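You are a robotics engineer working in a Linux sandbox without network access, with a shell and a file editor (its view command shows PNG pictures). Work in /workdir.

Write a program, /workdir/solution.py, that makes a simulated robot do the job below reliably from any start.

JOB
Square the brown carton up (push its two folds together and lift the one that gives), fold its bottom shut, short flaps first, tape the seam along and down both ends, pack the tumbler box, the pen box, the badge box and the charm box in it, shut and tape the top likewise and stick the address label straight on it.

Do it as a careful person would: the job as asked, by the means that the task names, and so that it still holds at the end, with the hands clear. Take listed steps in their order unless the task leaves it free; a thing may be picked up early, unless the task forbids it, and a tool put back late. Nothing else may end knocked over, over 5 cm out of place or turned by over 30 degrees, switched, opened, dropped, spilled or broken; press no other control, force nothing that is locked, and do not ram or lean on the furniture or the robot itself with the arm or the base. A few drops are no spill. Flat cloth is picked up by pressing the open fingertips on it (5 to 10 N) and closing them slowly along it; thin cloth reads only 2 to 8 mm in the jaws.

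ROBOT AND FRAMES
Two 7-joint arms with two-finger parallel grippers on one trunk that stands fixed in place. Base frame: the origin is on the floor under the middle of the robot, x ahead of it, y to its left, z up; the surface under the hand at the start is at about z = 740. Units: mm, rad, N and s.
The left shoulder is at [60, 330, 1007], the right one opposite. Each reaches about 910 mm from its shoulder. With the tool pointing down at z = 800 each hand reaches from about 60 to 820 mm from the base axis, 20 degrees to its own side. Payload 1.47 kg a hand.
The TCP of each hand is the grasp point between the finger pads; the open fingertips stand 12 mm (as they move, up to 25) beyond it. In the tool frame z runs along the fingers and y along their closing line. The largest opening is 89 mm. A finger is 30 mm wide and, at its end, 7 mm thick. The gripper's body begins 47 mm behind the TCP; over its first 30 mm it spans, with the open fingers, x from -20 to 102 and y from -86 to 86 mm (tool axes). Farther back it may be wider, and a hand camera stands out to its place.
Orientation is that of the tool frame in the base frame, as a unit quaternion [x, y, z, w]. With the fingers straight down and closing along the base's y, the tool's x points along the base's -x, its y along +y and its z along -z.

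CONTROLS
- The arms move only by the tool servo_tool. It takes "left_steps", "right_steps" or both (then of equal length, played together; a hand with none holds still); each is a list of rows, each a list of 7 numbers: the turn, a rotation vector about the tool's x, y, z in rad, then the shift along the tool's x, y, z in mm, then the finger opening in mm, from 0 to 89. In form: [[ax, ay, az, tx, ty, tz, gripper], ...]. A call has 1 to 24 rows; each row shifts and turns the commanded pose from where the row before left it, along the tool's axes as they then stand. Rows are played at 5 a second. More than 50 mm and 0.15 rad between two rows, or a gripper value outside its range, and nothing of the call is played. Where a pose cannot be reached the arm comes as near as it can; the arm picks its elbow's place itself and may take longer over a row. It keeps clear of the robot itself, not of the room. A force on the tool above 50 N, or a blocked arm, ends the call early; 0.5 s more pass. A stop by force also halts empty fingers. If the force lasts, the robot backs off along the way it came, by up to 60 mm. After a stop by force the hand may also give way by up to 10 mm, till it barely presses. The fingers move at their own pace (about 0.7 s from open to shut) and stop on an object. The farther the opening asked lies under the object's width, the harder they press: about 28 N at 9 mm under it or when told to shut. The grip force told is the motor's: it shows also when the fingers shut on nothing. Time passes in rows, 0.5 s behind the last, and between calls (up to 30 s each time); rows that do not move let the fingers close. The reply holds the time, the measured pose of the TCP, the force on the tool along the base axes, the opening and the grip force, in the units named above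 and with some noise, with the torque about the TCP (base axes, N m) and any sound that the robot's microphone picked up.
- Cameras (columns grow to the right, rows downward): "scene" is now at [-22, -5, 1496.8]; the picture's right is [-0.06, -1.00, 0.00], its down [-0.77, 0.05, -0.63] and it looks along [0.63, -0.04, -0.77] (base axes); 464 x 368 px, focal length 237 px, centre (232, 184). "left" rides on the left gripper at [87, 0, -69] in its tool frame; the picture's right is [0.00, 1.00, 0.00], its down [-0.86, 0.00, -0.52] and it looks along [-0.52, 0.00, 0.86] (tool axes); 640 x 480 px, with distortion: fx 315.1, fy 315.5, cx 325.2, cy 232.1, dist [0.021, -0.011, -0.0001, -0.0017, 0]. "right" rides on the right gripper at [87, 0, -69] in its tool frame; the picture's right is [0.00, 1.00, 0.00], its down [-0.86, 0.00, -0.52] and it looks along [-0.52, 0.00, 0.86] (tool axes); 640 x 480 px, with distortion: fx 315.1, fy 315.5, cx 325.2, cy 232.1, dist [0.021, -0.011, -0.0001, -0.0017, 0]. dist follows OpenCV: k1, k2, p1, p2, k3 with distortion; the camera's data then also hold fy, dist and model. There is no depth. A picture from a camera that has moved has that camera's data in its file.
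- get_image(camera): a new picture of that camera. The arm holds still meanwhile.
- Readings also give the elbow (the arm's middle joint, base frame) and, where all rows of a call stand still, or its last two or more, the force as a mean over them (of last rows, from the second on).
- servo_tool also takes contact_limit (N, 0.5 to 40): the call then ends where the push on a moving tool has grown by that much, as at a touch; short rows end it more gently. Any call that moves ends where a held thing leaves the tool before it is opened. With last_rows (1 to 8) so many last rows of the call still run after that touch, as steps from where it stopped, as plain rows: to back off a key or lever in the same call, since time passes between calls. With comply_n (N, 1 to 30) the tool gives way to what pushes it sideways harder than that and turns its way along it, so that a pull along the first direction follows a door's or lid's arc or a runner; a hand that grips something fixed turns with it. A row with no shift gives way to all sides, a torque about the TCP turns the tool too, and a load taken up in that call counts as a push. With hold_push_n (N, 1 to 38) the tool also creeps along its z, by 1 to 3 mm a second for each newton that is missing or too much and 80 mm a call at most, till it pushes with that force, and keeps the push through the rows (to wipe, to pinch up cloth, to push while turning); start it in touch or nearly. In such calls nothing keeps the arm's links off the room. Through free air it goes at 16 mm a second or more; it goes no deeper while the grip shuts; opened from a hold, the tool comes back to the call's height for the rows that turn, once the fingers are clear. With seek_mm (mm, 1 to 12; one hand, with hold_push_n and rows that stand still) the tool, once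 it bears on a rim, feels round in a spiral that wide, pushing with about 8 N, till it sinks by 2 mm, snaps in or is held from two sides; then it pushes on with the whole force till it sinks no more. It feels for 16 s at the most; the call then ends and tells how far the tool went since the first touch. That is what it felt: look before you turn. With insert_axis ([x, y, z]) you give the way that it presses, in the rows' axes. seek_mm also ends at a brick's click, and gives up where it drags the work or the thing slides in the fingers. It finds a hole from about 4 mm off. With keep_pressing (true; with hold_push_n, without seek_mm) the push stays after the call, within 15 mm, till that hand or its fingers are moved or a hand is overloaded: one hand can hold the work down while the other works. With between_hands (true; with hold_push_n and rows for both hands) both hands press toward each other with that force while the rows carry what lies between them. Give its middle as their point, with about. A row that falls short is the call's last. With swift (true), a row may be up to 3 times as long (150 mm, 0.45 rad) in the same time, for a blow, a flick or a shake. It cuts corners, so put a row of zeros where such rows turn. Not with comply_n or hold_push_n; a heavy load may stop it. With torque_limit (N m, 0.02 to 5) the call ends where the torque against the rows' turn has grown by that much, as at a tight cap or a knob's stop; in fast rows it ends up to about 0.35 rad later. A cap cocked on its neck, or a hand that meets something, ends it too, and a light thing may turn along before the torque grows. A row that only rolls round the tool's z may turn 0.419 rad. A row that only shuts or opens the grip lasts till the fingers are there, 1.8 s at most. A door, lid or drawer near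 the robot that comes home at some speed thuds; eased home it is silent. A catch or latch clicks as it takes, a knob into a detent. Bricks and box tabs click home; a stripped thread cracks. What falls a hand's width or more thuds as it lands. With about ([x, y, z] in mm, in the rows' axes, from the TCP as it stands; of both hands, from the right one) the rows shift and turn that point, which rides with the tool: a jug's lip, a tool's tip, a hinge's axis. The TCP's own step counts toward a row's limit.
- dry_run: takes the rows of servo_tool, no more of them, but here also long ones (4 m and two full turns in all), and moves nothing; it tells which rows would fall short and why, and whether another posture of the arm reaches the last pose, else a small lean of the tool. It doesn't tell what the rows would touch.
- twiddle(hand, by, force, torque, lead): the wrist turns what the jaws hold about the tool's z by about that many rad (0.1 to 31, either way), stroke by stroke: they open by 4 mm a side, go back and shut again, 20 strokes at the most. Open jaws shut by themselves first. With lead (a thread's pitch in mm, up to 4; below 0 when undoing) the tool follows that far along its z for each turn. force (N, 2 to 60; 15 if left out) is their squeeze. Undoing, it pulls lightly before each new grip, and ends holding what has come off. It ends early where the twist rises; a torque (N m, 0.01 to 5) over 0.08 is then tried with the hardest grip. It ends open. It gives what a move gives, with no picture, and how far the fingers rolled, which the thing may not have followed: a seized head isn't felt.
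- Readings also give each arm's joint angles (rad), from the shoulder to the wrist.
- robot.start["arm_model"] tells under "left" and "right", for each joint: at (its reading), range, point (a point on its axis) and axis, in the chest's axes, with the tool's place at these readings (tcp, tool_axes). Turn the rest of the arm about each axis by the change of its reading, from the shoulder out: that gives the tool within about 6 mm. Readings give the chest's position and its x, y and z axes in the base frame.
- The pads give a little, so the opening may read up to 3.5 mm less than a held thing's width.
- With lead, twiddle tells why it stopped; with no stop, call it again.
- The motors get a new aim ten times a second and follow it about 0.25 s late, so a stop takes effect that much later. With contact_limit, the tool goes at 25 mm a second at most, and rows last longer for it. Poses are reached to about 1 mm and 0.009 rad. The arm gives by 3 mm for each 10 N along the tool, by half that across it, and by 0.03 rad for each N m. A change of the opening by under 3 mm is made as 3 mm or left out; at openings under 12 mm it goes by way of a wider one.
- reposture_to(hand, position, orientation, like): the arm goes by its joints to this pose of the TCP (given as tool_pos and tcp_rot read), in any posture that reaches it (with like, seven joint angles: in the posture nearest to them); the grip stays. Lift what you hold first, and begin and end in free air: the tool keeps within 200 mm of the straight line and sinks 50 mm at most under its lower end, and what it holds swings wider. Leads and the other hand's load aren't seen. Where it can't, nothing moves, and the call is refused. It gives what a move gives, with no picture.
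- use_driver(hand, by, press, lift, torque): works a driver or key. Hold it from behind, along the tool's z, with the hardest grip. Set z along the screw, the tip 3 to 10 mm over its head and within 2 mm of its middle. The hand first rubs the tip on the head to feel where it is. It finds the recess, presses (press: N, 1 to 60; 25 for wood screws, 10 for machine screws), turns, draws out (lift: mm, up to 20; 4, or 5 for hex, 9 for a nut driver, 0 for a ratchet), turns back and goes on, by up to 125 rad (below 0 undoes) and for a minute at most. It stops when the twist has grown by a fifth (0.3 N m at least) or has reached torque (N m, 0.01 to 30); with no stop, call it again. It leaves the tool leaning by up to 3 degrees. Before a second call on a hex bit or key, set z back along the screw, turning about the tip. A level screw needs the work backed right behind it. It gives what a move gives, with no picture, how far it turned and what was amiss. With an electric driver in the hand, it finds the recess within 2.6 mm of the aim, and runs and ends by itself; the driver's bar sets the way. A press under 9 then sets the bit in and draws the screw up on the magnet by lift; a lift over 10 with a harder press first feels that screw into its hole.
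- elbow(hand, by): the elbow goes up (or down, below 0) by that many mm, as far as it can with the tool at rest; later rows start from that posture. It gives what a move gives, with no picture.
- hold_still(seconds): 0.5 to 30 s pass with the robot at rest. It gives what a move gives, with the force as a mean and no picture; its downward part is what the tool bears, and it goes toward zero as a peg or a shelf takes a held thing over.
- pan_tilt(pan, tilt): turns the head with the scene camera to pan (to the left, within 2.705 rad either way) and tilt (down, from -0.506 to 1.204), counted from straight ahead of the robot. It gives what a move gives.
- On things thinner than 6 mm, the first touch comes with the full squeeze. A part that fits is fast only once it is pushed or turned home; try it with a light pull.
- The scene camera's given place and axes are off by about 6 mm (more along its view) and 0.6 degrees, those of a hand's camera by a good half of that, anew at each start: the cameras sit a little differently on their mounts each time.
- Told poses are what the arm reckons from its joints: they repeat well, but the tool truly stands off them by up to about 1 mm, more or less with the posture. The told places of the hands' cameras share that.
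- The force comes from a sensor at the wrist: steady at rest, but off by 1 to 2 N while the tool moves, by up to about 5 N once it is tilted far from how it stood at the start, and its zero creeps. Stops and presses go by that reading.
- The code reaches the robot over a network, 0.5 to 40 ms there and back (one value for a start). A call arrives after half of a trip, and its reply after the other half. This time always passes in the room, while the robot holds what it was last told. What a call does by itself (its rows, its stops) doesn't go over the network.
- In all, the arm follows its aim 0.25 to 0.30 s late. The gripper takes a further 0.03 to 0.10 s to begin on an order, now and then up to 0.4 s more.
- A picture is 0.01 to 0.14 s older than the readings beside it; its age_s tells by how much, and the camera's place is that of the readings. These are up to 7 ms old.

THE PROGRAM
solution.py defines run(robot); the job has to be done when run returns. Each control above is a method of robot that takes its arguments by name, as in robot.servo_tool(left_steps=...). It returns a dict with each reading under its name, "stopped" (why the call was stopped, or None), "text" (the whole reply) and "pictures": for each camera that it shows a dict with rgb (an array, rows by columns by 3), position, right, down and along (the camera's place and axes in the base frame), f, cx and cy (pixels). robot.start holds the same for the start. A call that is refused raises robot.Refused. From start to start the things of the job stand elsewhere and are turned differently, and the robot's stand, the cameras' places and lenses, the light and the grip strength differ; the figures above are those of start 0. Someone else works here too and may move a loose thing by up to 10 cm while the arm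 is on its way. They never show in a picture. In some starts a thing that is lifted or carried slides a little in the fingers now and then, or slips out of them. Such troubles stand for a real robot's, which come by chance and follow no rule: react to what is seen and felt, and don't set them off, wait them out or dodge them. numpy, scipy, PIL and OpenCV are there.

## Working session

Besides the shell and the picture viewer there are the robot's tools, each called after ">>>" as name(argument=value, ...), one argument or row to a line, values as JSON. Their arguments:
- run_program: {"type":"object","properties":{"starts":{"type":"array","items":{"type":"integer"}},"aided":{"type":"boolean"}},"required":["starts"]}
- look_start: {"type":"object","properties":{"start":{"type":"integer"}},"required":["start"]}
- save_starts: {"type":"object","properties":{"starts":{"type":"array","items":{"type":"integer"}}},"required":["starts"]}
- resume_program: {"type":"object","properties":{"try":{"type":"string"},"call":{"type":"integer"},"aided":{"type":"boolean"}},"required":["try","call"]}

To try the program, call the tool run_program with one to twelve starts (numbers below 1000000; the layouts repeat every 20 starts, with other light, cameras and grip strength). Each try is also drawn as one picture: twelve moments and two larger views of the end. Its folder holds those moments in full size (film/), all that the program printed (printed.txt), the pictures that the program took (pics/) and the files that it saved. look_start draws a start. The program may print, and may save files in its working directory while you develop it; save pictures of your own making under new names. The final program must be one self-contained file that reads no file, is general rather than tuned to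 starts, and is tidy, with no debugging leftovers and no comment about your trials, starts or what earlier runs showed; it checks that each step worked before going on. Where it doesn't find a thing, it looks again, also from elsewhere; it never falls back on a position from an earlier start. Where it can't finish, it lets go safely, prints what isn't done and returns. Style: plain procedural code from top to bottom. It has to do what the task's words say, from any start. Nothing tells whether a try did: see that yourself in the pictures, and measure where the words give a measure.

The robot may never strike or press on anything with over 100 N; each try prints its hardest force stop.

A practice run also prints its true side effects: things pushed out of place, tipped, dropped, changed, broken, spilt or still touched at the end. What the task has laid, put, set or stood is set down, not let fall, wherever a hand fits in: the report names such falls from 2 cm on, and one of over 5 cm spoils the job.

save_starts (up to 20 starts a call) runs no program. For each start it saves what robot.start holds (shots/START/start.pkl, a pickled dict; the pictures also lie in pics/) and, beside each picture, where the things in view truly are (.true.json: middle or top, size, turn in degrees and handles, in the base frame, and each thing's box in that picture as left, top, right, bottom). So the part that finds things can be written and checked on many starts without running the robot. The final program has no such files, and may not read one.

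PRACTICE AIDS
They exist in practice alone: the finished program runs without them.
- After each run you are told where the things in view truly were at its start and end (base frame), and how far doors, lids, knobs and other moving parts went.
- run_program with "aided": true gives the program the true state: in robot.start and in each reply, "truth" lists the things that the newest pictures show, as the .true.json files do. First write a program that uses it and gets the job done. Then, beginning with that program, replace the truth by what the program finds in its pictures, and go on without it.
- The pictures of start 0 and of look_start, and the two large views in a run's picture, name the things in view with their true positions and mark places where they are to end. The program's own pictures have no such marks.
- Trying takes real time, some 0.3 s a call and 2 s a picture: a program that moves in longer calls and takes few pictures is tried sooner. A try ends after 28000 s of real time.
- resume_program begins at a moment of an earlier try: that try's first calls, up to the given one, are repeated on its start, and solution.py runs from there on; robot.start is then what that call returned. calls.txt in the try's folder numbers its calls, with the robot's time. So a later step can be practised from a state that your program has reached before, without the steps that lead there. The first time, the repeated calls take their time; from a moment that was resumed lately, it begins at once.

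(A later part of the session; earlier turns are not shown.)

```bash
cd /workdir/src && cat p2_vision.py p3_find.py
```

```text
# ---------------------------------------------------------------- pictures

# Hue, hue tolerance and least and most saturation, after white balance.
COLOURS = {'carton': (32, 9, 0.27, 0.57), 'tape': (30, 9, 0.6, 0.9), 'gun': (217, 14, 0.3, 1),
           'tumbler box': (179, 14, 0.3, 1), 'pen box': (334, 20, 0.16, 0.7), 'badge box': (50, 8, 0.42, 1),
           'charm box': (267, 18, 0.2, 1)}
CAMERA_AT = np.array([87, 0, -69])


def white_of(camera, rgb):
    """The colour of the table, the brightest large thing in view; its tint is that of most of the camera's pictures."""
    pixels = rgb.reshape(-1, 3).astype(float)
    weakest = pixels.min(1)
    low, high = np.percentile(weakest, [75, 95])
    white = np.median(pixels[(weakest >= low) & (weakest <= high)], 0)
    state['tints'][camera].append(unit(white))
    return np.median(state['tints'][camera], 0) * np.linalg.norm(white)


def picture(camera):
    shot = state['robot'].get_image(camera=camera)['pictures'][camera]
    lens = np.array([[shot['f'], 0, shot['cx']], [0, shot.get('fy', shot['f']), shot['cy']], [0, 0, 1]])
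    rgb = cv2.undistort(shot['rgb'], lens, np.array(shot.get('dist', np.zeros(5)), float))
    rgb = cv2.GaussianBlur((rgb / white_of(camera, shot['rgb'])).astype(np.float32), (0, 0), 0.7)
    hue, saturation, value = cv2.split(cv2.cvtColor(rgb, cv2.COLOR_RGB2HSV))
    error = measured(camera)[1] @ state['camera_error'][camera] if camera in HANDS else 0
    return {'place': np.array(shot['position'], float) - error, 'hue': hue, 'saturation': saturation, 'value': value,
            'matrix': lens @ np.array([shot['right'], shot['down'], shot['along']], float)}


def project(view, points):
    image = (np.asarray(points, float) - view['place']) @ view['matrix'].T
    return image[..., :2] / np.maximum(image[..., 2:], 20)


def back_project(view, pixel, height):
    ray = np.linalg.solve(view['matrix'], [*pixel, 1])
    return view['place'] + ray * (height - view['place'][2]) / ray[2]


def sample(view, image, points):
    """The values of an image where these points show in it; 0 outside."""
    pixels = project(view, points).astype(np.float32).reshape(-1, np.shape(points)[-2], 2)
    return cv2.remap(image.astype(np.float32), pixels, None, cv2.INTER_LINEAR).reshape(np.shape(points)[:-1])


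def coloured(view, name):
    hue, tolerance, least, most = COLOURS[name]
    return ((abs(wrap(view['hue'] - hue)) < tolerance) & (view['saturation'] > least) & (view['saturation'] < most)
            & (view['value'] > 0.14))


def plain(view):
    return (view['saturation'] < 0.13) & (view['value'] > 0.42)


def evidence_of(view, name):
    """1 where a pixel has the thing's colour, -1 where it shows the background, 0 where it tells nothing."""
    lettering = np.ones((view['value'].shape[1] // 100 | 1,) * 2, np.uint8)
    if name == 'label block':
        dark = ((view['value'] < 0.48) & (view['saturation'] < 0.35)).astype(np.uint8)
        for hand in HANDS:
            skin = swept([measured(hand)])
            skin = skin[(skin - view['place']) @ view['matrix'][2] > 40]
            dark[silhouette(view, [(skin, 1)] if len(skin) else [], 0, 0) > 0] = 0
        return (dark + cv2.morphologyEx(dark, cv2.MORPH_OPEN, lettering)) / np.float32(2) - (view['value'] > 0.48)
    if name == 'label':
        member, background = plain(view), coloured(view, 'carton') | coloured(view, 'tape')
    else:
        member = cv2.morphologyEx(coloured(view, name).astype(np.uint8), cv2.MORPH_CLOSE, lettering) > 0
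        background = plain(view) | coloured(view, 'carton')
    return member.astype(np.float32) - (background & ~member)


def cuboid(size, middle=(0, 0), foot=0):
    return np.array([[middle[0] + i * size[0] / 2, middle[1] + j * size[1] / 2, foot + k * size[2]]
                     for i in (-1, 1) for j in (-1, 1) for k in (0, 1)])


def silhouette(view, shape, at, turn):
    """A shape is a list of convex parts, each (corners, shade); shade 0 hides what was drawn before."""
    canvas = np.zeros(view['value'].shape, np.uint8)
    axes = np.array([heading(turn), heading(turn + 90), Z])
    for corners, shade in shape:
        pixels = np.clip(project(view, at + corners @ axes), -3000, 3000)
        cv2.fillConvexPoly(canvas, cv2.convexHull((16 * pixels).round().astype(np.int32)), shade, shift=4)
    return canvas


def fit(view, evidence, shape, at, turn, first=16, last=0.5):
    """Slides and turns a shape till it covers the most evidence; gives that sum, the place and the heading."""
    lever = np.linalg.norm(np.vstack([corners for corners, _ in shape])[:, :2], axis=1).max()
    moves = [(i, j, k) for i in (0, -1, 1) for j in (0, -1, 1) for k in (0, -1, 1)]
    step = first
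    while True:
        tries = [(at + step * (i * heading(turn) + j * heading(turn + 90)), turn + np.degrees(k * step / lever))
                 for i, j, k in moves]
        masks = [silhouette(view, shape, *placing) for placing in tries]
        sums = [cv2.mean(evidence, mask)[0] * cv2.countNonZero(mask) for mask in masks]
        best = int(np.argmax(sums))
        at, turn = tries[best]
        if best == 0 and step <= last:
            return sums[0], at, turn
        step /= 1 if best else 2


def match(view, name, shapes, at, turns):
    """The best fit among shapes and headings near a place. Its 'seen' is the share of it that shows as it should."""
    evidence = evidence_of(view, name)
    soft = cv2.GaussianBlur(evidence, (0, 0), evidence.shape[1] / 450)
    rough = [(*fit(view, soft, shape, at, turn, last=4), index) for index, shape in enumerate(shapes) for turn in turns]
    tipped_odds = 0.88 if name in BOXES else 1
    _, at, turn, index = max(rough, key=lambda result: result[0] * (tipped_odds if result[3] else 1))
    total, at, turn = fit(view, soft, shapes[index], at, turn, first=4)
    inside = evidence[silhouette(view, shapes[index], at, turn) > 0]
    pixels = project(view, at + shapes[index][0][0] @ [heading(turn), heading(turn + 90), Z])
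    whole = ((pixels > -8) & (pixels < np.array(evidence.shape[::-1]) + 8)).all()
    return {'at': at, 'turn': turn, 'shape': index, 'sum': total, 'whole': whole, 'seen': inside.mean() if inside.size else 0}


def blobs(view, name, height):
    """Where patches of a thing's colour lie on the work table, the largest first."""
    _, _, stats, middles = cv2.connectedComponentsWithStats((evidence_of(view, name) > 0.5).astype(np.uint8))
    order = [i for i in 1 + np.argsort(-stats[1:, cv2.CC_STAT_AREA]) if stats[i, cv2.CC_STAT_AREA] >= 8]
    places = [point(back_project(view, middles[i], TABLE + height), TABLE) for i in order]
    return [place for place in places if on_table(place)]


def on_table(place, margin=0):
    near, left = state['table']
    return near + margin < place[0] < near + 680 - margin and left - 1250 + margin < place[1] < left - margin


def find_table(view):
    """The x of the work table's near edge and the y of its left edge."""
    xs, ys = np.arange(120, 800, 4.0), np.arange(-300, 700, 4.0)
    grid = np.stack([*np.meshgrid(xs, ys, indexing='ij'), np.full((len(xs), len(ys)), TABLE)], -1)
    top = cv2.morphologyEx((sample(view, plain(view), grid) > 0.5).astype(np.uint8), cv2.MORPH_OPEN, np.ones((3, 3)))
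    _, labels, stats, _ = cv2.connectedComponentsWithStats(top)
    top = labels == 1 + np.argmax(stats[1:, cv2.CC_STAT_AREA])
    near = np.percentile([xs[column.argmax()] for column in top[:, (ys > -150) & (ys < 280)].T if column.any()], 30)
    left = np.median([ys[::-1][row.argmax()] for row in top[(xs > near + 20) & (xs < near + 300), ::-1] if row.any()])
    return near, left


# ---------------------------------------------------------------- finding things

BOXES = {'tumbler box': (160, 56, 56), 'pen box': (155, 32, 24), 'badge box': (56, 56, 30), 'charm box': (70, 48, 24)}
FLAT = (410, 272, 13)
LENGTH, WIDTH = 247, 177
LABEL = (114, 76)


def solid(size):
    return size, [(cuboid(size), 1)]


def forms_of(name):
    """The ways in which a thing can show, each a size and a shape."""
    if name == 'carton':
        return state['carton forms']
    if name == 'gun':
        hub = np.array([np.array([33.5, 12, 57]) + 36 * heading(angle) for angle in range(0, 360, 15)])
        return [((310, 126, 60), [(cuboid((123, 19, 31), (-87, -13), 16), 1), (hub, 1)])]
    if name == 'label block':
        return [((117, 104, 92), [(cuboid((58, 96, 89)), 1), (cuboid((76, 116, 12)), 1), (cuboid((117, 78, 0), foot=90), 0)])]
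    a, b, c = BOXES[name]
    return [solid(size) for size in dict.fromkeys([(a, b, c), (a, c, b), (b, c, a)])]


def spot(view, name):
    """The best match of a thing in a picture as a block, or None."""
    sizes, shapes = zip(*forms_of(name))
    turns = range(0, 360 if name == 'gun' else 180, 45)
    places = blobs(view, name, sizes[0][2] / 2)[:{'gun': 3, 'label block': 6}.get(name, 1)]
    matches = [match(view, name, shapes, place, turns) for place in places]
    matches = [found for found in matches if found['seen'] > 0.15 and on_table(found['at'])]
    if not matches:
        return None
    best = max(matches, key=lambda found: found['sum'] * found['seen'])
    return dict(block(best['at'], best['turn'], sizes[best['shape']]), form=best['shape'],
                clear=best['whole'] and best['seen'] > 0.7)


def viewpoint(target, distance, side, tilt):
    """The pose from which the hand's camera sees a target, a little above its picture's middle."""
    axes = frame(heading(side) * sin(tilt + 24) - Z * cos(tilt + 24), heading(side))
    return target - distance * (heading(side) * sin(tilt) - Z * cos(tilt)) - axes @ CAMERA_AT, axes, 89


def look(hand, target, distance, tilt=0, aside=0):
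    """A picture from as near to that tilt as the arm and the things around allow."""
    side = bearing(target - shoulder(hand)) + aside
    tilts = [*range(tilt, 60, 5), *range(tilt - 5, -30, -5)]
    poses = [viewpoint(target, distance + more, side, other) for more in (0, 80) for other in tilts]
    for pose in poses:
        if 300 < stretch(hand, pose) < 680 and clearance([pose], others()) > 30:
            make_way(hand, pose)
            travel(hand, pose)
            break
    return picture(hand)


def make_way(hand, *poses):
    """Parks the other hand if it is near these poses and not at work."""
    other = HANDS[hand == 'left']
    forearm = np.linspace(aim(other)[0], reading(other, 'elbow'), 6)
    near = min(np.linalg.norm(forearm - pose[0], axis=1).min() for pose in poses) < 400
    if near and np.linalg.norm(force(other)) < 5:
        park(other)


def nearer_hand(place):
    return 'left' if place[1] > -60 else 'right'


def search_places():
    near, left = state['table']
    return [np.array([near + x, left - y, TABLE]) for y in (230, 600, 970) for x in (400, 150)]


def find(name):
    """Looks where a thing was last, then where the head camera shows it, then all over the table."""
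    height = forms_of(name)[0][0][2]
    distance, tilt = {'carton': (400 if height < 50 else 310, 0), 'label block': (280, 25)}.get(name, (330, 0))
    for target in ([things[name]['at']] if name in things else []) + [None] + search_places():
        if target is None:
            found = spot(picture('scene'), name)
            if not found:
                continue
            target = found['at']
        for aside in (0, 0, 50, -50):
            view = look(nearer_hand(target), point(target, TABLE + height), distance, tilt, aside)
            found = spot(view, name)
            if not found:
                break
            if found['clear']:
                things[name] = found
                if np.linalg.norm(found['at'] - target) < 60:
                    return view
            target = found['at']
    raise RuntimeError('the %s was not found' % name)


def find_flat_carton():
    """Its heading points to the fold that lies 170 mm from the slot in the upper layer."""
    state['carton forms'] = [solid(FLAT)]
    view = find('carton')
    carton = things['carton']
    along, across = heading(carton['turn']), heading(carton['turn'] + 90)
    lines = np.array([[carton['at'] + 12 * Z + a * along + b * across for b in np.r_[-128:-58:4, 58:128:4]]
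                      for a in np.r_[-47:-22, 23:48]])
    light = sample(view, view['value'], lines).mean(1).reshape(2, -1)
    darkness = 1 - light.min(1) / np.median(light, axis=1)
    carton['turn'] = 90 + wrap(carton['turn'] + 180 * (darkness[0] > darkness[1]) - 90)


def true_up_camera():
    """Two looks at the carton from opposite sides tell how far the right camera sits off its given place."""
    carton, places = things['carton'], []
    for aside in (90, -90):
        found = spot(look('right', carton['at'] + carton['size'][2] * Z, 300, 0, aside), 'carton')
        places += [found['at']] if found and found['clear'] else []
    if len(places) == 2 and np.linalg.norm(places[1] - places[0]) < 25:
        state['camera_error']['right'] += measured('right')[1].T @ (places[1] - places[0]) / 2
        carton['at'] = np.mean(places, axis=0)


def survey():
    """Finds the table and all that stands on it."""
    for hand in HANDS:
        park(hand)
    view = picture('scene')
    near, left = state['table'] = find_table(view)
    state['fixtures'] = [block((near + 660 + step / 2, left - 620), 0, (400 - step, 460, 45 + 1.4 * step))
                         for step in range(0, 170, 32)]       # the poster that leans at the back
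    state['carton forms'] = [solid(FLAT)]
    for name in ('carton', 'gun', 'label block', *BOXES):
        found = spot(view, name)
        if found:
            things[name] = found
    find('gun')
    find_flat_carton()
    find('label block')
    view = look('left', np.array([near + 290, left - 280, TABLE]), 430)
    for name in BOXES:
        found = spot(view, name)
        if found and found['clear'] and found['form'] == 0:
            things[name] = found
        else:
            find(name)
```

```bash
cd /workdir/src && cat p4_boxes.py
```

```text
# ---------------------------------------------------------------- carrying boxes

def grip_on(box, grasp, wider=0):
    """A grasp is the camera's side from the box's heading, the lean and the shift toward that side."""
    side, lean, shift = grasp
    toward = heading(box['turn'] + side)
    axes = frame(-Z * cos(lean) - toward * sin(lean), toward)
    width = box['size'][int(side % 180 == 0)]
    tips = box['at'] + shift * toward + (max(4, box['size'][2] - 32) + 15 * abs(sin(lean))) * Z
    return opened(tips_at(tips, axes, width), min(89, width + wider))


def over(pose, height=110):
    return shifted(pose, -height * pose[1][:, 2])


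def grasps_of(box):
    for side in (0, 180, 90, 270):
        length, width = box['size'][:2] if side % 180 == 0 else box['size'][1::-1]
        if width < 75:
            for shift in (0, -30, 30, -55, 55) if length > 100 else (0,):
                for lean in (0, -15, 15, -30, -42):
                    yield side, lean, shift


def grip_room(hand, name, box, grasp):
    """The clearance of a grasp from all other things, less a margin for each touch at this box; 0 if it is beyond the arm."""
    pose = grip_on(box, grasp, 22)
    if not 300 < max(stretch(hand, pose), stretch(hand, over(pose))) < 700:
        return 0
    return clearance([over(pose, height) for height in (0, 25, 50, 80, 110)], others(name)) - 4 * state['touches'].count(name)


def grip_path(box, grasp):
    return [over(grip_on(box, grasp, 22)), grip_on(box, grasp, 22)]


def packing_grasp(name, box, room):
    """The handiest grasp for the right hand with that much room, or None.

    In the carton the camera has to point inward, and the hand has to lean away from the end wall.
    """
    lean, handy = (0, 70) if box['size'][0] > 100 else (15, -15)
    sides = (0, 180, 90, 270) if box['size'][0] == box['size'][1] else (0, 180)
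    for grasp in [(side, lean, 0) for side in sorted(sides, key=lambda side: abs(wrap(box['turn'] + side - handy)))]:
        if grip_room('right', name, box, grasp) > room and reachable('right', grip_path(box, grasp), 0.08 + room / 100):
            return grasp
    return None


def is_free(name, goal):
    body, (near, left) = points_of(goal), state['table']
    return body[:, 0].min() > near + 20 and body[:, 1].max() < left - 20 and gaps(body, others(name)).min() > 25


def hemmed_in(name, box):
    """Whether the carton, once it stands at the work place, would keep both hands from gripping a box."""
    carton = [block(state['work place'], WORK_TURN, (LENGTH, WIDTH, 188))]
    return gaps(points_of(box), carton).min() < 75 and not any(
        grip_room(hand, name, box, grasp) > 10 and clearance(filled_in(grip_path(box, grasp)), carton) > 10
        for hand in HANDS for grasp in grasps_of(box))


def plan_move(name, *rooms):
    """A hand, a grasp (at the box's middle if possible) and a free place outside the room for the work, or None.

    At that place the right hand has one of these rooms to take the box for packing; a room of 0 waives that.
    """
    box, (near, left) = things[name], state['table']
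    options = [(min(15, grip_room(hand, name, box, grasp)), hand, grasp) for hand in HANDS for grasp in grasps_of(box)]
    options.sort(key=lambda option: abs(option[2][1]) / 10 + abs(option[2][2]) / 20 - option[0])
    goals = [block((x, y), turn, box['size']) for x in np.arange(near + 60, near + 430, 30)
             for y in np.arange(-150, left - 60, 30) for turn in range(0, 180, 30)]
    goals = [goal for goal in goals if is_free(name, goal) and gaps(state['work room'], [goal]).min() > 20]
    goals.sort(key=lambda goal: abs(np.linalg.norm((goal['at'] - shoulder('right'))[:2]) - 560))
    for centred in (True, False):
        grips = [(hand, grasp) for room, hand, grasp in options if room > 5 and centred == (grasp[2] == 0)]
        grips = [(hand, grasp) for hand, grasp in grips[:10] if reachable(hand, grip_path(box, grasp))]
        for room, goal, (hand, grasp) in itertools.product(rooms, goals, grips):
            if (grip_room(hand, name, goal, grasp) > 10 and (not room or packing_grasp(name, goal, room))
                    and not hemmed_in(name, goal) and reachable(hand, grip_path(goal, grasp))):
                return hand, grasp, goal
    return None


def plan_slide(name):
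    """A hand and the path of its fingertips, on top of a box that cannot be gripped, to a place where it can."""
    box = things[name]
    room = min(8, gaps(points_of(box), others(name)).min() - 1)
    for shift in [distance * heading(toward) for distance in (40, 80, 120, 160, 200) for toward in range(60, 301, 15)]:
        goal = dict(box, at=box['at'] + shift)
        if (not is_free(name, goal) or gaps(points_of(box) + np.linspace(0, shift, 9)[:, None], others(name)).min() < room
                or max(grip_room(hand, name, goal, grasp) for hand in HANDS for grasp in grasps_of(goal)) < 18):
            continue
        options = []
        for hand, lean, aside, camera in itertools.product(HANDS, (15, 30, 45), (0, -35, 35), (0, 90, -90)):
            outward = bearing(box['at'] - shoulder(hand)) + aside
            axes = frame(heading(outward) * sin(lean) - Z * cos(lean), heading(outward + camera))
            first = tips_on(box['at'] + box['size'][2] * Z, Z, axes, 0)
            path = [shifted(first, 30 * Z), first, shifted(first, shift)]
            if max(stretch(hand, pose) for pose in path) < 700:
                options.append((clearance(filled_in(path), others(name)), hand, path))
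        for room_for_hand, hand, path in sorted(options, key=lambda option: -min(option[0], 25))[:4]:
            if room_for_hand > 6 and reachable(hand, path):
                return hand, path
    raise RuntimeError('the %s cannot be reached or has no free place' % name)


def seize(hand, name, grasp, onward):
    """Takes a box after a last look at it. False if it was not there or did not stay in the jaws."""
    box = things[name]
    make_way(hand, grip_on(box, grasp), *onward)
    insist(travel(hand, *grip_path(box, grasp)))
    found = spot(picture(hand), name)
    if not found or found['form'] != box['form'] or np.linalg.norm(found['at'] - box['at']) > 15:
        return False
    period = 90 if box['size'][0] == box['size'][1] else 180
    if found['clear']:
        box.update(at=found['at'], turn=box['turn'] + wrap(found['turn'] - box['turn'], period))
    grip, width = grip_on(box, grasp, 22), grip_on(box, grasp)[2]
    if go(hand, over(grip), over(grip, 25 + box['size'][2] / 2), step=25) or go(hand, grip, contact_limit=8):
        state['touches'].append(name)
    else:
        set_jaws(hand, width - 9)
        grip = opened(grip, width - 9)
        if holds(hand, width) and not go(hand, over(grip, 20), step=7) and not go(hand, over(grip)) and holds(hand, width):
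            state['load'][hand] = (points_of(things.pop(name)) - grip[0]) @ grip[1]
            return True
    set_jaws(hand, min(89, width + 22))
    back_off(hand, over(aim(hand)))
    return False


def holds(hand, width):
    return abs(reading(hand, 'width') + 1 - width) < 5 and reading(hand, 'finger_force') > 8


def lower(hand, pose):
    """Lowers what the hand holds till it stands. Gives how far above the pose that was."""
    if not go(hand, shifted(pose, 12 * Z), contact_limit=5):
        go(hand, shifted(pose, -36 * Z), step=1.5, contact_limit=4)
    return measured(hand)[0][2] - pose[0][2]


def release(hand, opening):
    set_jaws(hand, min(89, opening))
    state['load'][hand] = ()


def carry(name, hand, grasp, goal, entry, slack):
    """Carries a box to a place, which it comes down to from the height entry.

    If it is stopped more than slack above that place, it goes back to where it stood.
    """
    source, width = things[name], grip_on(goal, grasp)[2]
    place = grip_on(goal, grasp, -9)
    above = shifted(place, (entry - goal['at'][2]) * Z)
    if not seize(hand, name, grasp, [above]):
        return
    if (travel(hand, above, place) or not holds(hand, width) or lower(hand, place) > slack) and holds(hand, width):
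        back_off(hand, raised(hand, aim(hand), above[0][2]))
        goal, place = source, grip_on(source, grasp, -9)
        above = shifted(place, 70 * Z)
        insist(travel(hand, above, place))
        lower(hand, place)
    release(hand, width + 9)
    back_off(hand, shifted(aim(hand), max(0, above[0][2] + 40 - aim(hand)[0][2]) * Z))
    things[name] = dict(goal, form=source['form'])


def move_aside(name):
    plan = plan_move(name, 16, 7) or plan_move(name, 0)
    if plan:
        carry(name, *plan, TABLE + 70, 18)
    else:
        hand, (above, first, last) = plan_slide(name)
        make_way(hand, first, last)
        insist(travel(hand, above, first, last))
        bear_down(hand, first, 7)
        go(hand, shifted(aim(hand), last[0] - first[0]), step=8)
        back_off(hand, shifted(aim(hand), 30 * Z))
        things[name]['at'] = things[name]['at'] + last[0] - first[0]
    find(name)


def make_room_for(name):
    """Moves another box out of a place where the right hand could take this one."""
    work_room = state['work room']
    for other in [other for other in BOXES if other in things and other != name]:
        box = things.pop(other)
        plan = plan_move(name, 16, 7)
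        things[other] = box
        if plan:
            state['work room'] = np.vstack([work_room, points_of(dict(plan[2], size=plan[2]['size'] + 50 * Y))])
            move_aside(other)
            state['work room'] = work_room
            return


def lay_flat(name):
    """Takes a box that stands on end by its top and tips it over a bottom edge; if there is no room, moves it."""
    box = things[name]
    for hand, side in itertools.product(HANDS, (90, 270, 0, 180)):
        grasp, way = (side, 45, 0), -heading(box['turn'] + side)
        depth, width = box['size'][:2] if side % 180 == 0 else box['size'][1::-1]
        edge, (place, axes, opening) = box['at'] + way * depth / 2, grip_on(box, grasp, -9)
        turns = [spin(np.cross(Z, way), angle) for angle in range(0, 91, 15)]
        arc = [(edge + turn @ (place - edge), turn @ axes, opening) for turn in turns]
        path = [opened(pose, width + 22) for pose in (over(arc[0]), *arc, over(arc[-1]))]
        goal = block(edge + way * box['size'][2] / 2, bearing(way), (box['size'][2], width, depth))
        if is_free(name, goal) and clearance(path, others(name)) > 10 and reachable(hand, path):
            make_way(hand, *path)
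            insist(travel(hand, *path))
            if not go(hand, path[1], contact_limit=8):
                set_jaws(hand, opening)
                go(hand, *arc, step=10, twist=4)
            set_jaws(hand, width + 22)
            back_off(hand, over(aim(hand)))
            things[name] = goal
            return find(name)
    return move_aside(name)


def clear_work_room(points):
    """Moves the boxes that stand in the room which the next steps need."""
    state['work room'] = points[points[:, 2] < TABLE + 90]
    for _ in range(10):
        in_the_way = [name for name in BOXES if gaps(state['work room'], [things[name]]).min() < 8 or hemmed_in(name, things[name])]
        if not in_the_way:
            return
        move_aside(in_the_way[0])
    raise RuntimeError('the boxes could not be moved out of the way')


# ---------------------------------------------------------------- packing

def in_carton(along, across, height):
    """A point from the carton's middle: along its seam, across it away from the robot, and at a height."""
    carton = things['carton']
    return point(carton['at'] + along * heading(carton['turn']) + across * heading(carton['turn'] - 90), height)


def push_to_near_wall():
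    """Slides the tumbler box from the middle of the carton to its near wall, which makes room for the others."""
    along, across = heading(things['carton']['turn']), heading(things['carton']['turn'] - 90)
    path = [tips_at(in_carton(-33, place, height), frame(-Z * cos(tilt) + across * sin(tilt), along), 0)
            for place, height, tilt in ((52, 960, 20), (52, 810, 20), (52, 785, 20), (42, 782, 14), (34, 778, 6),
                                        (26, 772, 0), (15, 770, -5), (0, 770, -8), (-17, 770, -8), (-8, 775, -4), (0, 980, 0))]
    insist(travel('right', *path))
    if not go('right', path[1], step=15) and not go('right', path[2], contact_limit=6):
        go('right', *path[3:-2], step=5, contact_limit=10)
        back_off('right', path[-2])
    back_off('right', shifted(aim('right'), (1005 - aim('right')[0][2]) * Z))


def inside(name):
    """Whether a box shows within the carton's walls, seen from above."""
    view = look('right', in_carton(0, 0, TABLE + 187), 260)
    floor = np.array([[in_carton(along, across, TABLE + 40) for along in range(-120, 121, 4)] for across in range(-84, 85, 4)])
    return 16 * sample(view, coloured(view, name), floor).sum() > 500


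def pack(name, along, height):
    """Sets a box down in the carton; the long ones go to its right end and the small ones to its left."""
    across = {'tumbler box': -4, 'pen box': 12}.get(name, 0)
    for _ in range(8):
        box = things[name]
        if box['size'][2] > 60:
            lay_flat(name)
            continue
        grasp = packing_grasp(name, box, 7)
        if grasp is None:
            if not plan_move(name, 7):
                make_room_for(name)
            move_aside(name)
            continue
        goal = dict(box, at=in_carton(along, across, height), turn=things['carton']['turn'] - 180 * (along > 0) - grasp[0])
        carry(name, 'right', grasp, goal, TABLE + 220, TABLE + 102 - height - box['size'][2])
        if inside(name):
            return things.pop(name)
        things[name] = box
        find_carton()
        find(name)
    raise RuntimeError('the %s could not be packed' % name)


def pack_boxes():
    floor = TABLE + 7
    state['work room'] = points_of(dict(things['carton'], size=things['carton']['size'] + 20))
    pack('tumbler box', -33, floor)
    push_to_near_wall()
    pack('pen box', -33, floor)
    badge = pack('badge box', 82, floor)
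    pack('charm box', 74, floor + badge['size'][2])
    find_carton()
```

```bash
cd /workdir/src && cat p7_label.py p8_run.py d0_debug.py mk.sh rs.sh; cat ../dev/all.sh; cat ../dev/b4.py
```

```text
# ---------------------------------------------------------------- the label

PINCHING_POSTURE = np.array([0.8, 0.6, -0.2, 2.3, -2.4, 1.3, 1.5])       # the wrist above the level hand


def pinch_pose(tips, pointing, pitch, camera_side, opening):
    """The jaws one above the other, with the fingers pointing that way and down by pitch."""
    axes = frame(heading(pointing) * cos(pitch) - Z * sin(pitch), heading(pointing + 90 * camera_side))
    return tips - 25 * axes[:, 2], axes, opening


def laying_pose(camera_side, height, pitch, back=0, opening=0):
    return pinch_pose(in_carton(42 + back, 41, UPRIGHT + height), things['carton']['turn'] - 180, pitch, camera_side, opening)


def take_label():
    """Pinches the end of the label that stands out over its block; gives the side on which the camera then is."""
    for _ in range(4):
        find('label block')
        stand = things['label block']
        pointing = wrap(stand['turn'], 180)
        end = stand['at'] + 90 * Z - 42 * heading(pointing)
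        paths = {side: [pinch_pose(end - back * heading(pointing), pointing, 0, side, 24) for back in (50, 0)] for side in (-1, 1)}
        sides = [side for side in paths if clearance(paths[side], others('label block')) > 10 and reachable('left', paths[side])]
        if not sides:
            break
        ready, pinch = paths[sides[0]]
        make_way('left', ready)
        take_posture('left', ready, PINCHING_POSTURE)
        if travel('left', ready, pinch) or go('left', pinch, step=10, contact_limit=6):
            back_off('left', shifted(aim('left'), -30 * heading(pointing)))
            continue
        set_jaws('left', 0)
        go('left', opened(shifted(pinch, 50 * Z), 0), step=5)
        state['load']['left'] = np.array([[x, y, 125] for x in (-38, 38) for y in (-50, 50)])
        return sides[0]
    raise RuntimeError('the label could not be taken')


def label_on_carton():
    """Where the label lies on the carton, seen from above, or None."""
    view = look('right', in_carton(0, 0, UPRIGHT), 280)
    found = match(view, 'label', [[(cuboid((*LABEL, 0), foot=UPRIGHT - TABLE), 1)]], in_carton(0, 41, TABLE), [things['carton']['turn']])
    return found if found['seen'] > 0.3 and gaps(found['at'][None] + Z, [things['carton']])[0] < 0 else None


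def lay_label(side):
    """Lowers the label till its free end lies on the carton, and draws the jaws off its other end."""
    make_way('left', laying_pose(side, 100, 38))
    insist(travel('left', laying_pose(side, 100, 38), laying_pose(side, 16, 38), laying_pose(side, 16, 42, 50)))
    insist(go('left', laying_pose(side, 16, 38), step=8))
    go('left', laying_pose(side, 17, 42, 0, 10))
    go('left', laying_pose(side, 17, 42, 50, 10), step=5)
    state['load']['left'] = ()
    back_off('left', shifted(aim('left'), 80 * Z))


def rub_label(label):
    """Presses it on all over, from its middle outward."""
    lengthwise = heading(things['carton']['turn'] + wrap(label['turn'] - things['carton']['turn'], 180))
    poses = [tips_on(point(label['at'] + along * lengthwise, UPRIGHT), Z, pitched(lengthwise, 65), opening)
             for opening in (14, 50) for along in (0, -24, -48, 24, 48)]
    make_way('left', *poses)
    insist(travel('left', shifted(poses[0], 15 * Z), *poses))
    for pose in poses:
        insist(go('left', shifted(pose, 15 * Z)))
        bear_down('left', shifted(pose, -3 * Z), 9)
        back_off('left', shifted(pose, 15 * Z))
    back_off('left', shifted(aim('left'), 80 * Z))


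def stick_label():
    for _ in range(3):
        lay_label(take_label())
        label = label_on_carton()
        if label:
            rub_label(label)
            label = label_on_carton()
            if not label or abs(wrap(label['turn'] - things['carton']['turn'], 90)) > 6:
                raise RuntimeError('the label does not lie straight on the carton')
            return
    raise RuntimeError('the label did not stay on the carton')


# ---------------------------------------------------------------- the job

def let_go():
    """Sets down whatever is still held and takes both hands away."""
    if state.get('carton held'):
        move({hand: [shifted(aim(hand), (TABLE + 60 - aim(hand)[0][2]) * Z)] for hand in HANDS}, contact_limit=5)
        release_carton()
    if 'gun home' in state and len(state['load']['right']):
        lay_gun_down()
    for hand in HANDS:
        if len(state['load'][hand]):
            lower(hand, shifted(aim(hand), (TABLE + 50 - aim(hand)[0][2]) * Z))
            release(hand, reading(hand, 'width') + 12)
        back_off(hand, raised(hand, aim(hand), 1020))
        park(hand)


def run(robot):
    begin(robot)
    steps = [('finding the things', survey), ('choosing a place to work', choose_work_place),
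             ('squaring the carton up', square_up), ('standing it on its top flaps', stand_carton),
             ('folding the bottom', fold_flaps, INVERTED), ('taping the bottom', tape_seam, INVERTED),
             ('turning the carton over', flip_carton), ('packing the boxes', pack_boxes),
             ('folding the top', fold_flaps, UPRIGHT), ('taping the top', tape_seam, UPRIGHT),
             ('sticking the label on', stick_label)]
    try:
        while steps:
            steps[0][1](*steps[0][2:])
            steps.pop(0)
        print('The carton is packed, taped and labelled.')
    except Exception as trouble:
        print('Stopped: %s. Not done: %s.' % (trouble, ', '.join(step[0] for step in steps)))
    try:
        let_go()
    except Exception as trouble:
        print('The hands could not be parked: %s.' % trouble)


# ---------------------------------------------------------------- development only
import json, time, sys, traceback
np.set_printoptions(precision=1, suppress=True, linewidth=200)
LOG = open('log.txt', 'w')
TRUE = {}
def log(*a):
    print('%.0f' % state['readings'].get('clock', 0), *a, file=LOG, flush=True)
def save(camera, name):
    c = state['robot'].get_image(camera=camera)['pictures'][camera]
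    cv2.imwrite(name + '.png', c['rgb'][..., ::-1])
    json.dump({k: (v.tolist() if hasattr(v, 'tolist') else v) for k, v in c.items() if k != 'rgb'}, open(name + '.json', 'w'))
_move, _change_posture, _spot, _picture = move, change_posture, spot, picture
def caller():
    f = sys._getframe(2); names = []
    while f and len(names) < 2:
        if f.f_code.co_name not in ('go', 'move', '<lambda>', 'both', 'wrapped', '<listcomp>'): names.append(f.f_code.co_name)
        f = f.f_back
    return '<'.join(names)
def move(paths, *a, **k):
    if len(a) > 2: log('RESUMED', state['readings']['stopped'][:70], *[force(h) for h in paths])
    r = _move(paths, *a, **k)
    log(caller(), *['%s %s F%s w%.1f' % (h[0], measured(h)[0].round().astype(int), force(h), reading(h, 'width')) + (' g%.0f' % reading(h, 'finger_force') if 'gun home' in state and h == 'right' else '') for h in paths], state['readings'].get('text', '').partition('heard')[2].strip().split('\n')[0][:40], ('STOP ' + r[:110]) if r else '')
    if r and 'short' in r: log('   joints', [reading(h, 'joint angles').round(2).tolist() for h in paths], [p[-1][0] for p in paths.values()], state['readings']['text'].split('head pan')[-1][20:250].strip())
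    return r
def change_posture(hand, path, tried):
    q = reading(hand, 'joint angles'); r = _change_posture(hand, path, tried); log('POSTURE', hand, q, reading(hand, 'joint angles'), r or ''); return r
COUNT = [0]
def picture(camera):
    robot = state['robot']
    class Spy:
        def get_image(self, camera):
            r = robot.get_image(camera=camera); c = r['pictures'][camera]; COUNT[0] += 1; name = 'v%02d' % COUNT[0]
            cv2.imwrite(name + '.png', c['rgb'][..., ::-1])
            json.dump(dict({k: (v.tolist() if hasattr(v, 'tolist') else v) for k, v in c.items() if k != 'rgb'}, camera=camera), open(name + '.json', 'w'))
            TRUE.clear(); TRUE.update({t['name'].replace('brown carton ', ''): t for t in r.get('truth', [])})
            return r
    state['robot'] = Spy()
    try: return _picture(camera)
    finally: state['robot'] = robot
def spot(view, name):
    f = _spot(view, name); t = TRUE.get({'gun': 'blue tape gun'}.get(name, name)); s = ''
    if t and 'centre' in t: s = 'true %s %s' % (t['centre'], t['yaw'])
    if name == 'carton' and 'left wall' in TRUE and 'right wall' in TRUE and 'brown carton' in TRUE:
        s = 'true %s %s ' % ((np.array(TRUE['left wall']['centre']) + TRUE['right wall']['centre']) / 2, TRUE['brown carton']['yaw'] + 180) + ' '.join('%s=%.0f' % (''.join(w[0] if w != 'back' else 'k' for w in n.split()), t['now']) for n, t in sorted(TRUE.items()) if 'now' in t)
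    log('SPOT v%02d' % COUNT[0], name, f and '%s %.1f form %d %s' % (f['at'][:2], f['turn'], f['form'], 'clear' if f['clear'] else 'UNCLEAR'), s)
    return f
def traced(f):
    def wrapped(*a, **k):
        log('==', f.__name__, *[x for x in a if isinstance(x, (str, int, float, tuple)) and len(str(x)) < 40])
        try: r = f(*a, **k)
        except Exception as e: log('RAISED', f.__name__, repr(e)[:200], '' if isinstance(e, RuntimeError) else traceback.format_exc()); raise
        if isinstance(r, (bool, np.bool_, float)): log('   ->', f.__name__, r if isinstance(r, (bool, np.bool_)) else round(r, 1))
        if f.__name__ in KEEP: dump(f.__name__)
        return r
    return wrapped
KEEP = ('survey', 'choose_work_place', 'square_up', 'stand_carton', 'fold_flaps', 'tape_seam', 'flip_carton', 'pack_boxes', 'pack', 'stick_label')
def dump(name):
    wait(0.5)
    d = {k: v for k, v in state.items() if k not in ('robot', 'readings', 'sounds', 'work room', 'fixtures')}
    import pickle; pickle.dump((d, things, state['fixtures']), open('at%04.0f_%s.pkl' % (state['readings']['clock'], name), 'wb'))
for n in KEEP + ('plan_drag', 'raise_fold', 'turn_carton', 'true_up_camera', 'fold_short_flaps', 'fold_long_flaps', 'bridge_flaps', 'take_gun', 'run_tape', 'poise_gun', 'lay_gun_down', 'keep_gun_at_home', 'hold_beside_seam', 'roll', 'lift_gun', 'move_aside', 'lay_flat', 'make_room_for', 'carry', 'seize', 'lower', 'bear_down', 'inside', 'tape_share', 'is_taped', 'lay_label', 'rub_label', 'push_to_near_wall', 'take_label', 'let_go'):
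    globals()[n] = traced(globals()[n])

def restore(robot, data):
    import pickle, base64
    d, t, f = pickle.loads(base64.b64decode(data))
    state.update(d); state.update(robot=robot, readings=dict(robot.start), sounds=[], fixtures=f); things.update(t)
    state['work room'] = np.zeros((1, 3))
_match = match
def match(view, name, *a):
    f = _match(view, name, *a)
    if name == 'label': log('LABEL v%02d' % COUNT[0], f, TRUE.get('address label'))
    return f
_set_elbow = set_elbow
def set_elbow(hand, height):
    e = reading(hand, 'elbow'); _set_elbow(hand, height); log('ELBOW', hand, e, reading(hand, 'elbow'), reading(hand, 'joint angles').round(2).tolist())
_swing_like = swing_like
def swing_like(hand, pose, posture):
    q = reading(hand, 'joint angles'); r = _swing_like(hand, pose, posture); log('SWING', hand, q, reading(hand, 'joint angles'), r); return r

def snap(tag, *cameras):
    for camera in cameras:
        r = state['robot'].get_image(camera=camera); cv2.imwrite('s%04.0f_%s_%s.png' % (state['readings']['clock'], tag, camera), r['pictures'][camera]['rgb'][..., ::-1])
        for t in r.get('truth', []):
            if 'label' in t['name']: log('TRUTH', tag, {k: v for k, v in t.items() if k not in ('box',)})
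def snapped(f, *cameras):
    def wrapped(*a, **k):
        r = f(*a, **k); snap('label', *cameras); return r
    return wrapped
for n in ('take_label', 'lay_label'):
    globals()[n] = snapped(globals()[n], 'left', 'scene')
_can_follow = can_follow
def can_follow(hand, path):
    e = ease(hand, reading(hand, 'joint angles')[None], [aim(hand), *path])[0]
    t = state['robot'].dry_run(**{hand + '_steps': rows_of([aim(hand), *path])[:24]})['text']; ok = e > 0.03 and 'fall short' not in t
    if not ok: log('CANNOT', hand, 'ease %.2f' % e, reading(hand, 'joint angles').round(2).tolist(), len(path), t[:220].replace('\n', ' | '))
    return ok
#!/bin/bash
cd /workdir/src; cat "$@" > ../solution.py; python3 -m py_compile ../solution.py; python3 undefined.py ../solution.py; date
#!/bin/bash
# usage: rs.sh try pklprefix body.py   -> builds a solution.py that goes on from that dump; prints the call number
cd /workdir/src; pk=$(ls ../runs/$1/at$2_*.pkl | head -1)
echo "DUMP = '$(base64 -w0 $pk)'" > ../tmp/dump.py
./mk.sh p[1-8]_*.py d0_debug.py ../tmp/dump.py $3
t=$((10#$2)); grep hold_still ../runs/$1/calls.txt | awk -v t=$t '($2-t)^2<0.6'
#!/bin/bash
cd /workdir/dev; export OMP_NUM_THREADS=1; (python3 fake.py 0 1 2 3 4 5 6 7 8 9 > ../tmp/f0.txt 2>&1 &  python3 fake.py 10 11 12 13 14 15 16 17 18 19 > ../tmp/f1.txt 2>&1; wait); cat ../tmp/f0.txt ../tmp/f1.txt | sed 's/The carton is packed, taped and labelled./OK/; s/Not done.*//; s/the \(left\|right\) arm/\1/g; s/change_posture/cp/g' | grep -v "^   sim" | cut -c1-400

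def run(robot):
    begin(robot); survey(); choose_work_place(); line_up_carton(); find_flat_carton(); carton = things['carton']
    def pose_of(hand, *stage): return erecting_pose(carton, hand, *stage)
    for hand in HANDS: insist(travel(hand, *erecting_path(carton, hand)))
    both(pose_of, (2, -10), contact_limit=10); log('Q', reading('left', 'joint angles'), measured('left')[0] - aim('left')[0])
    for k, stage in enumerate([(2, -3), (2, 2), (2, 5), (2, 8), (2.2, 12), (2.5, 16), (3.5, 16)]):
        both(pose_of, stage, step=4); log('D', stage, measured('left')[0] - aim('left')[0], apart(measured('left'), aim('left'))[1].round(1), reading('left', 'torque'))
        if k in (0, 3, 5): save('left', 'q%d' % k)
    for hand in HANDS: back_off(hand, shifted(aim(hand), 120 * Z))
```

```bash
cd /workdir/runs && grep -n "run_tape" 050_start105/log.txt | head; awk '/== poise_gun/{c++} c==1' 050_start105/log.txt | head -75 | cut -c1-260
```

```text
163:348 == run_tape 928.5
164:351 run_tape<tape_seam r [ 647 -466  965] F[ 0.4 -0.7 -4. ] w22.1 g27  
166:353 roll<run_tape r [ 632 -445  967] F[ 3.2 -6.1 -3.8] w22.1 g29 : rip 
167:354 roll<run_tape r [ 631 -444  968] F[ 4.4 -8.1 -3.5] w22.1 g28  
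168:355 roll<run_tape r [ 631 -443  979] F[ 3.7 -7.7 -5.4] w22.1 g28  
169:356 roll<run_tape r [ 631 -443  980] F[ 4.3 -8.6 -5. ] w22.4 g28  
170:357 roll<run_tape r [ 630 -442  994] F[ 4.7 -8.7 -5.5] w22.4 g28 : rip 
171:358 roll<run_tape r [ 630 -442 1006] F[ 4.7 -9.1 -5.3] w22.4 g28 : rip 
173:361 round_corner<run_tape r [ 624 -429 1038] F[ 3.8 -7.3 -5.5] w22.4 g28  
174:362 round_corner<run_tape r [ 622 -425 1045] F[ 1.9 -3.6 -1.7] w22.1 g28 : rip 
338 == poise_gun 928.5
340 poise_gun<tape_seam r [ 454 -567 1021] F[ 0.  -0.7 -4.1] w22.1 g28  
344 SWING right [-0.7 -0.4 -0.   2.5  0.9  0.6  1.8] [ 1.4 -1.  -1.4  1.6  0.1  1.2 -0.2] True
346 poise_gun<tape_seam r [ 565 -326 1188] F[-0.2 -1.6 -4.5] w22.1 g28  
347 ELBOW right [  65.9 -555.  1201. ] [ 124.  -613.  1073.9] [1.63, -1.43, -1.06, 1.89, -0.53, 1.08, 0.36]
348 == run_tape 928.5
351 run_tape<tape_seam r [ 647 -466  965] F[ 0.4 -0.7 -4. ] w22.1 g27  
351 == roll -8
353 roll<run_tape r [ 632 -445  967] F[ 3.2 -6.1 -3.8] w22.1 g29 : rip 
354 roll<run_tape r [ 631 -444  968] F[ 4.4 -8.1 -3.5] w22.1 g28  
355 roll<run_tape r [ 631 -443  979] F[ 3.7 -7.7 -5.4] w22.1 g28  
356 roll<run_tape r [ 631 -443  980] F[ 4.3 -8.6 -5. ] w22.4 g28  
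357 roll<run_tape r [ 630 -442  994] F[ 4.7 -8.7 -5.5] w22.4 g28 : rip 
358 roll<run_tape r [ 630 -442 1006] F[ 4.7 -9.1 -5.3] w22.4 g28 : rip 
358    -> roll -2.7
361 round_corner<run_tape r [ 624 -429 1038] F[ 3.8 -7.3 -5.5] w22.4 g28  
362 round_corner<run_tape r [ 622 -425 1045] F[ 1.9 -3.6 -1.7] w22.1 g28 : rip 
362 round_corner<run_tape r [ 622 -423 1049] F[ 0.3 -0.9 -4.5] w22.1 g28  
367 run_tape<tape_seam r [ 580 -352 1113] F[ 0.  -1.  -4.4] w22.1 g28  
367 == roll -2
368 roll<run_tape r [ 580 -353 1107] F[ 0.8 -1.8  4.5] w22.1 g28  
369 roll<run_tape r [ 563 -324 1113] F[ 0.4 -1.8  4.8] w22.1 g28 : rip 
371 roll<run_tape r [ 545 -295 1118] F[ 0.7 -1.3  5.3] w22.1 g28 : rip 
373 roll<run_tape r [ 528 -264 1122] F[ 0.9 -1.3  6. ] w22.1 g28 : rip, rip 
375 roll<run_tape r [ 510 -234 1126] F[ 0.8 -1.6  5. ] w22.1 g28 : rip 
376 roll<run_tape r [ 492 -203 1128] F[ 0.7 -2.   5. ] w22.1 g28 : rip 
376    -> roll -0.6
376 == hold_beside_seam 928.5
378 RESUMED stopped in row 3 (left hand): the held thing left the tool; the comman [ 0.   0.5 -0.2]
379 back_off<hold_beside_seam l [ 439 -106  970] F[ 0.1  0.3 -0.4] w75.5  
379 back_off<hold_beside_seam l [ 439 -106  970] F[ 0.1  0.3 -0.4] w75.5  
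382 hold_beside_seam<run_tape l [504 -59 981] F[ 0.   0.2 -0.5] w0.0  
382 == bear_down left 22
383 bear_down<hold_beside_seam l [504 -60 955] F[ 0.4  0.  -0.2] w0.0  
384 bear_down<hold_beside_seam l [505 -60 955] F[-2.5  2.6  8.8] w0.0  
385 bear_down<hold_beside_seam l [506 -60 954] F[-3.8  4.7 19.2] w0.0  
386 bear_down<hold_beside_seam l [506 -60 954] F[-4.9  6.1 22.6] w0.0  
386    -> bear_down -1.1
386 == roll -0.5689438942970498
388 roll<run_tape r [ 470 -162 1131] F[ 0.8 -1.8  8.5] w22.1 g28 : rip 
390 roll<run_tape r [ 446 -122 1129] F[-0.4 -1.8  7.8] w22.1 g28 : rip 
392 roll<run_tape r [ 423  -81 1125] F[ 0.1 -1.5  6.2] w22.1 g28 : rip 
394 roll<run_tape r [ 400  -41 1116] F[ 0.6 -1.9  4.9] w22.1 g28 : rip 
396 roll<run_tape r [ 378   -2 1104] F[ 0.7 -1.4  4.7] w22.1 g27 : rip 
396    -> roll -2.7
401 round_corner<run_tape r [ 345   55 1059] F[-0.1 -0.8 -3.3] w22.1 g28  
406 run_tape<tape_seam r [321  97 993] F[-0.1 -1.3 -4.4] w22.1 g28  
406 == roll -2
407 roll<run_tape r [326  87 993] F[-2.8  3.4 -3.4] w22.1 g28 : rip 
408 roll<run_tape r [326  85 994] F[-3.3  5.  -4.1] w22.1 g28  
409 roll<run_tape r [327  84 994] F[-4.2  5.9 -3.6] w22.1 g28  
410 roll<run_tape r [327  83 995] F[-5.   6.3 -3.3] w22.1 g28  
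410 roll<run_tape r [327  83 994] F[-5.   6.9 -3.3] w22.1 g28  
411 roll<run_tape r [327  82 981] F[-5.4  7.1 -3.3] w22.1 g28 : rip 
413 roll<run_tape r [327  82 966] F[-4.8  6.2 -3.1] w22.1 g28  
413 roll<run_tape r [328  82 966] F[-5.7  7.3 -3.4] w22.1 g28  
414 roll<run_tape r [328  82 953] F[-4.8  7.3 -3.1] w22.1 g28 : rip 
414    -> roll 8.6
414 == lift_gun 928.5
416 back_off<lift_gun r [317 103 951] F[-0.3 -1.  -4.6] w22.1 g28  
418 back_off<lift_gun r [318 101 972] F[-0.1 -1.  -4.6] w22.1 g28  STOP the right arm fell short
418    joints [[1.68, 0.33, -0.16, 2.08, -1.31, 1.53, 1.01]] [array([ 322.2,   93.4, 1068.9])] 8]
418 lift_gun<tape_seam r [318 101 972] F[-0.3 -0.9 -4.4] w22.1 g28  STOP the right arm fell short
418    joints [[1.68, 0.33, -0.16, 2.08, -1.31, 1.53, 1.01]] [array([ 318. ,  101.1, 1012. ])] 8]
423 lift_gun<tape_seam r [ 567 -325 1190] F[ 0.  -1.2 -4.3] w22.1 g28 : rip, snap 
423 == lay_gun_down
427 SWING right [ 1.4 -1.1 -0.9  2.2 -1.4  1.   0.1] [-0.7 -0.4  0.   2.5  0.9  0.6  1.8] True
430 travel<lay_gun_down r [ 452 -483 1001] F[-0.1 -1.1 -4.4] w22.1 g28  
431 lay_gun_down<tape_seam r [ 454 -482  834] F[ 0.  -0.6 -4.3] w22.1 g28  
431 == lower right
434 lower<lay_gun_down r [ 454 -481  786] F[ 0.  -1.3 -4.5] w22.1 g28  
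437 lower<lay_gun_down r [ 454 -481  774] F[ 0.1 -0.9 -3.7] w22.1 g28  STOP stopped in row 11 (right hand): the force on the tool changed by as much as was asked; the commanded pose now 
437    -> lower 1.2
438 set_jaws<release r [ 455 -481  774] F[ 0.  -0.7 -0.5] w55.8 g0  
439 back_off<lay_gun_down r [ 443 -488  788] F[ 0.  -0.9 -0.4] w55.8 g0  
```

```bash
cd /workdir/runs && awk '/== poise_gun/{c++} c==1' 050_start118/log.txt | head -100 | cut -c1-240 | grep -v "^[0-9]* roll<"
```

```text
341 == poise_gun 928.5
345 poise_gun<tape_seam r [ 453 -566 1020] F[ 0.  -0.5 -4.1] w22.0 g28  
348 SWING right [-0.6 -0.4 -0.   2.5  0.9  0.6  1.8] [ 1.5 -0.9 -1.5  1.5  0.2  1.3 -0.2] True
350 poise_gun<tape_seam r [ 600 -327 1188] F[-0.4 -0.4 -4.1] w22.0 g28  
351 ELBOW right [  95.1 -541.2 1213.9] [ 155.8 -604.2 1071.9] [1.75, -1.44, -1.08, 1.77, -0.61, 1.1, 0.38]
352 == run_tape 928.5
356 run_tape<tape_seam r [ 682 -489  978] F[  9.4 -18.2  12.5] w43.1 g27 : rip, snap 
356 == roll -8
361    -> roll -8.1
363 round_corner<run_tape r [ 658 -431 1041] F[-1.5  0.   1.9] w36.9 g26  
364 round_corner<run_tape r [ 658 -429 1045] F[-2.1  2.6  1.4] w35.6 g27  
365 round_corner<run_tape r [ 658 -430 1050] F[-2.1  2.3  0.9] w34.7 g26  
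370 run_tape<tape_seam r [ 616 -356 1120] F[1.2 0.  8.3] w38.4 g28 : rip, snap, rip, snap, rip, snap, rip,  
370 == roll -2
378 RESUMED stopped in row 3 (left hand): the held thing left the tool; the comman [0.3 0.8 2.8]
381    -> roll -10.0
381 == hold_beside_seam 928.5
382 RESUMED stopped in row 3 (left hand): the held thing left the tool; the comman [ 0.4 -0.3 -0.2]
383 back_off<hold_beside_seam l [ 473 -106  975] F[ 0.  -0.3  0.2] w74.7  
383 back_off<hold_beside_seam l [ 473 -106  975] F[ 0.  -0.3  0.2] w74.7  
386 hold_beside_seam<run_tape l [541 -60 980] F[ 0.2 -0.1  0.4] w0.0  
386 == bear_down left 22
387 bear_down<hold_beside_seam l [542 -60 961] F[0.3 0.2 8.2] w0.0  
388 bear_down<hold_beside_seam l [543 -60 955] F[-0.6  2.2 10.3] w0.0  
388 bear_down<hold_beside_seam l [543 -60 954] F[-1.9  3.5 19.3] w0.0  
389 bear_down<hold_beside_seam l [543 -60 954] F[-4.   4.8 22.1] w0.0  
389    -> bear_down -1.2
389 == roll -10.0
415    -> roll 20.0
420 round_corner<run_tape r [ 382   57 1038] F[-1.2 -0.3 -3.7] w22.0 g28  
424 run_tape<tape_seam r [359  99 994] F[-0.1 -0.3 -4.2] w22.0 g28  
424 == roll -2
438    -> roll 20.0
438 == lift_gun 928.5
439 back_off<lift_gun r [356 106 952] F[ 0.  -0.1 -4.4] w22.9 g27  
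440 back_off<lift_gun r [357 104 970] F[-0.3 -0.4 -4.1] w22.0 g28  STOP the right arm fell short
440    joints [[1.85, 0.39, -0.46, 2.05, -1.3, 1.39, 0.98]] [array([ 360.9,   95.1, 1068.9])] 7]
441 lift_gun<tape_seam r [356 104 970] F[-0.1 -0.4 -4.2] w22.0 g28  STOP the right arm fell short
441    joints [[1.85, 0.39, -0.46, 2.05, -1.3, 1.39, 0.98]] [array([ 356.6,  103.5, 1009.8])] 7]
445 lift_gun<tape_seam r [ 602 -327 1186] F[-0.2  0.1 -4.4] w22.0 g28  
445 == lay_gun_down
448 SWING right [ 1.6 -1.1 -1.   2.1 -1.5  1.1  0.1] [ 0.2  0.2 -0.5  1.2  0.1  2.1  1.1] True
451 travel<lay_gun_down r [ 654 -538 1001] F[ 0.  -0.1  0.1] w0.0 g22  STOP the right arm fell short
451    joints [[-0.01, 0.34, -0.6, 1.75, 1.08, 1.02, 1.46]] [array([ 649. , -550.6, 1000. ])] 7]
452 change_posture<change_posture r [ 654 -538 1052] F[-0.1 -0.1 -0.2] w0.0 g22  
457 change_posture<change_posture r [ 649 -550 1002] F[ 0.1 -0.5 -0.2] w0.0 g23  
457 POSTURE right [-0.   0.3 -0.6  1.7  1.1  1.   1.5] [-0.4  0.3 -0.1  1.8  0.9  0.9  1.5] 
459 lay_gun_down<tape_seam r [ 648 -551  834] F[-0.1 -0.2 -0.1] w0.0 g23  
```

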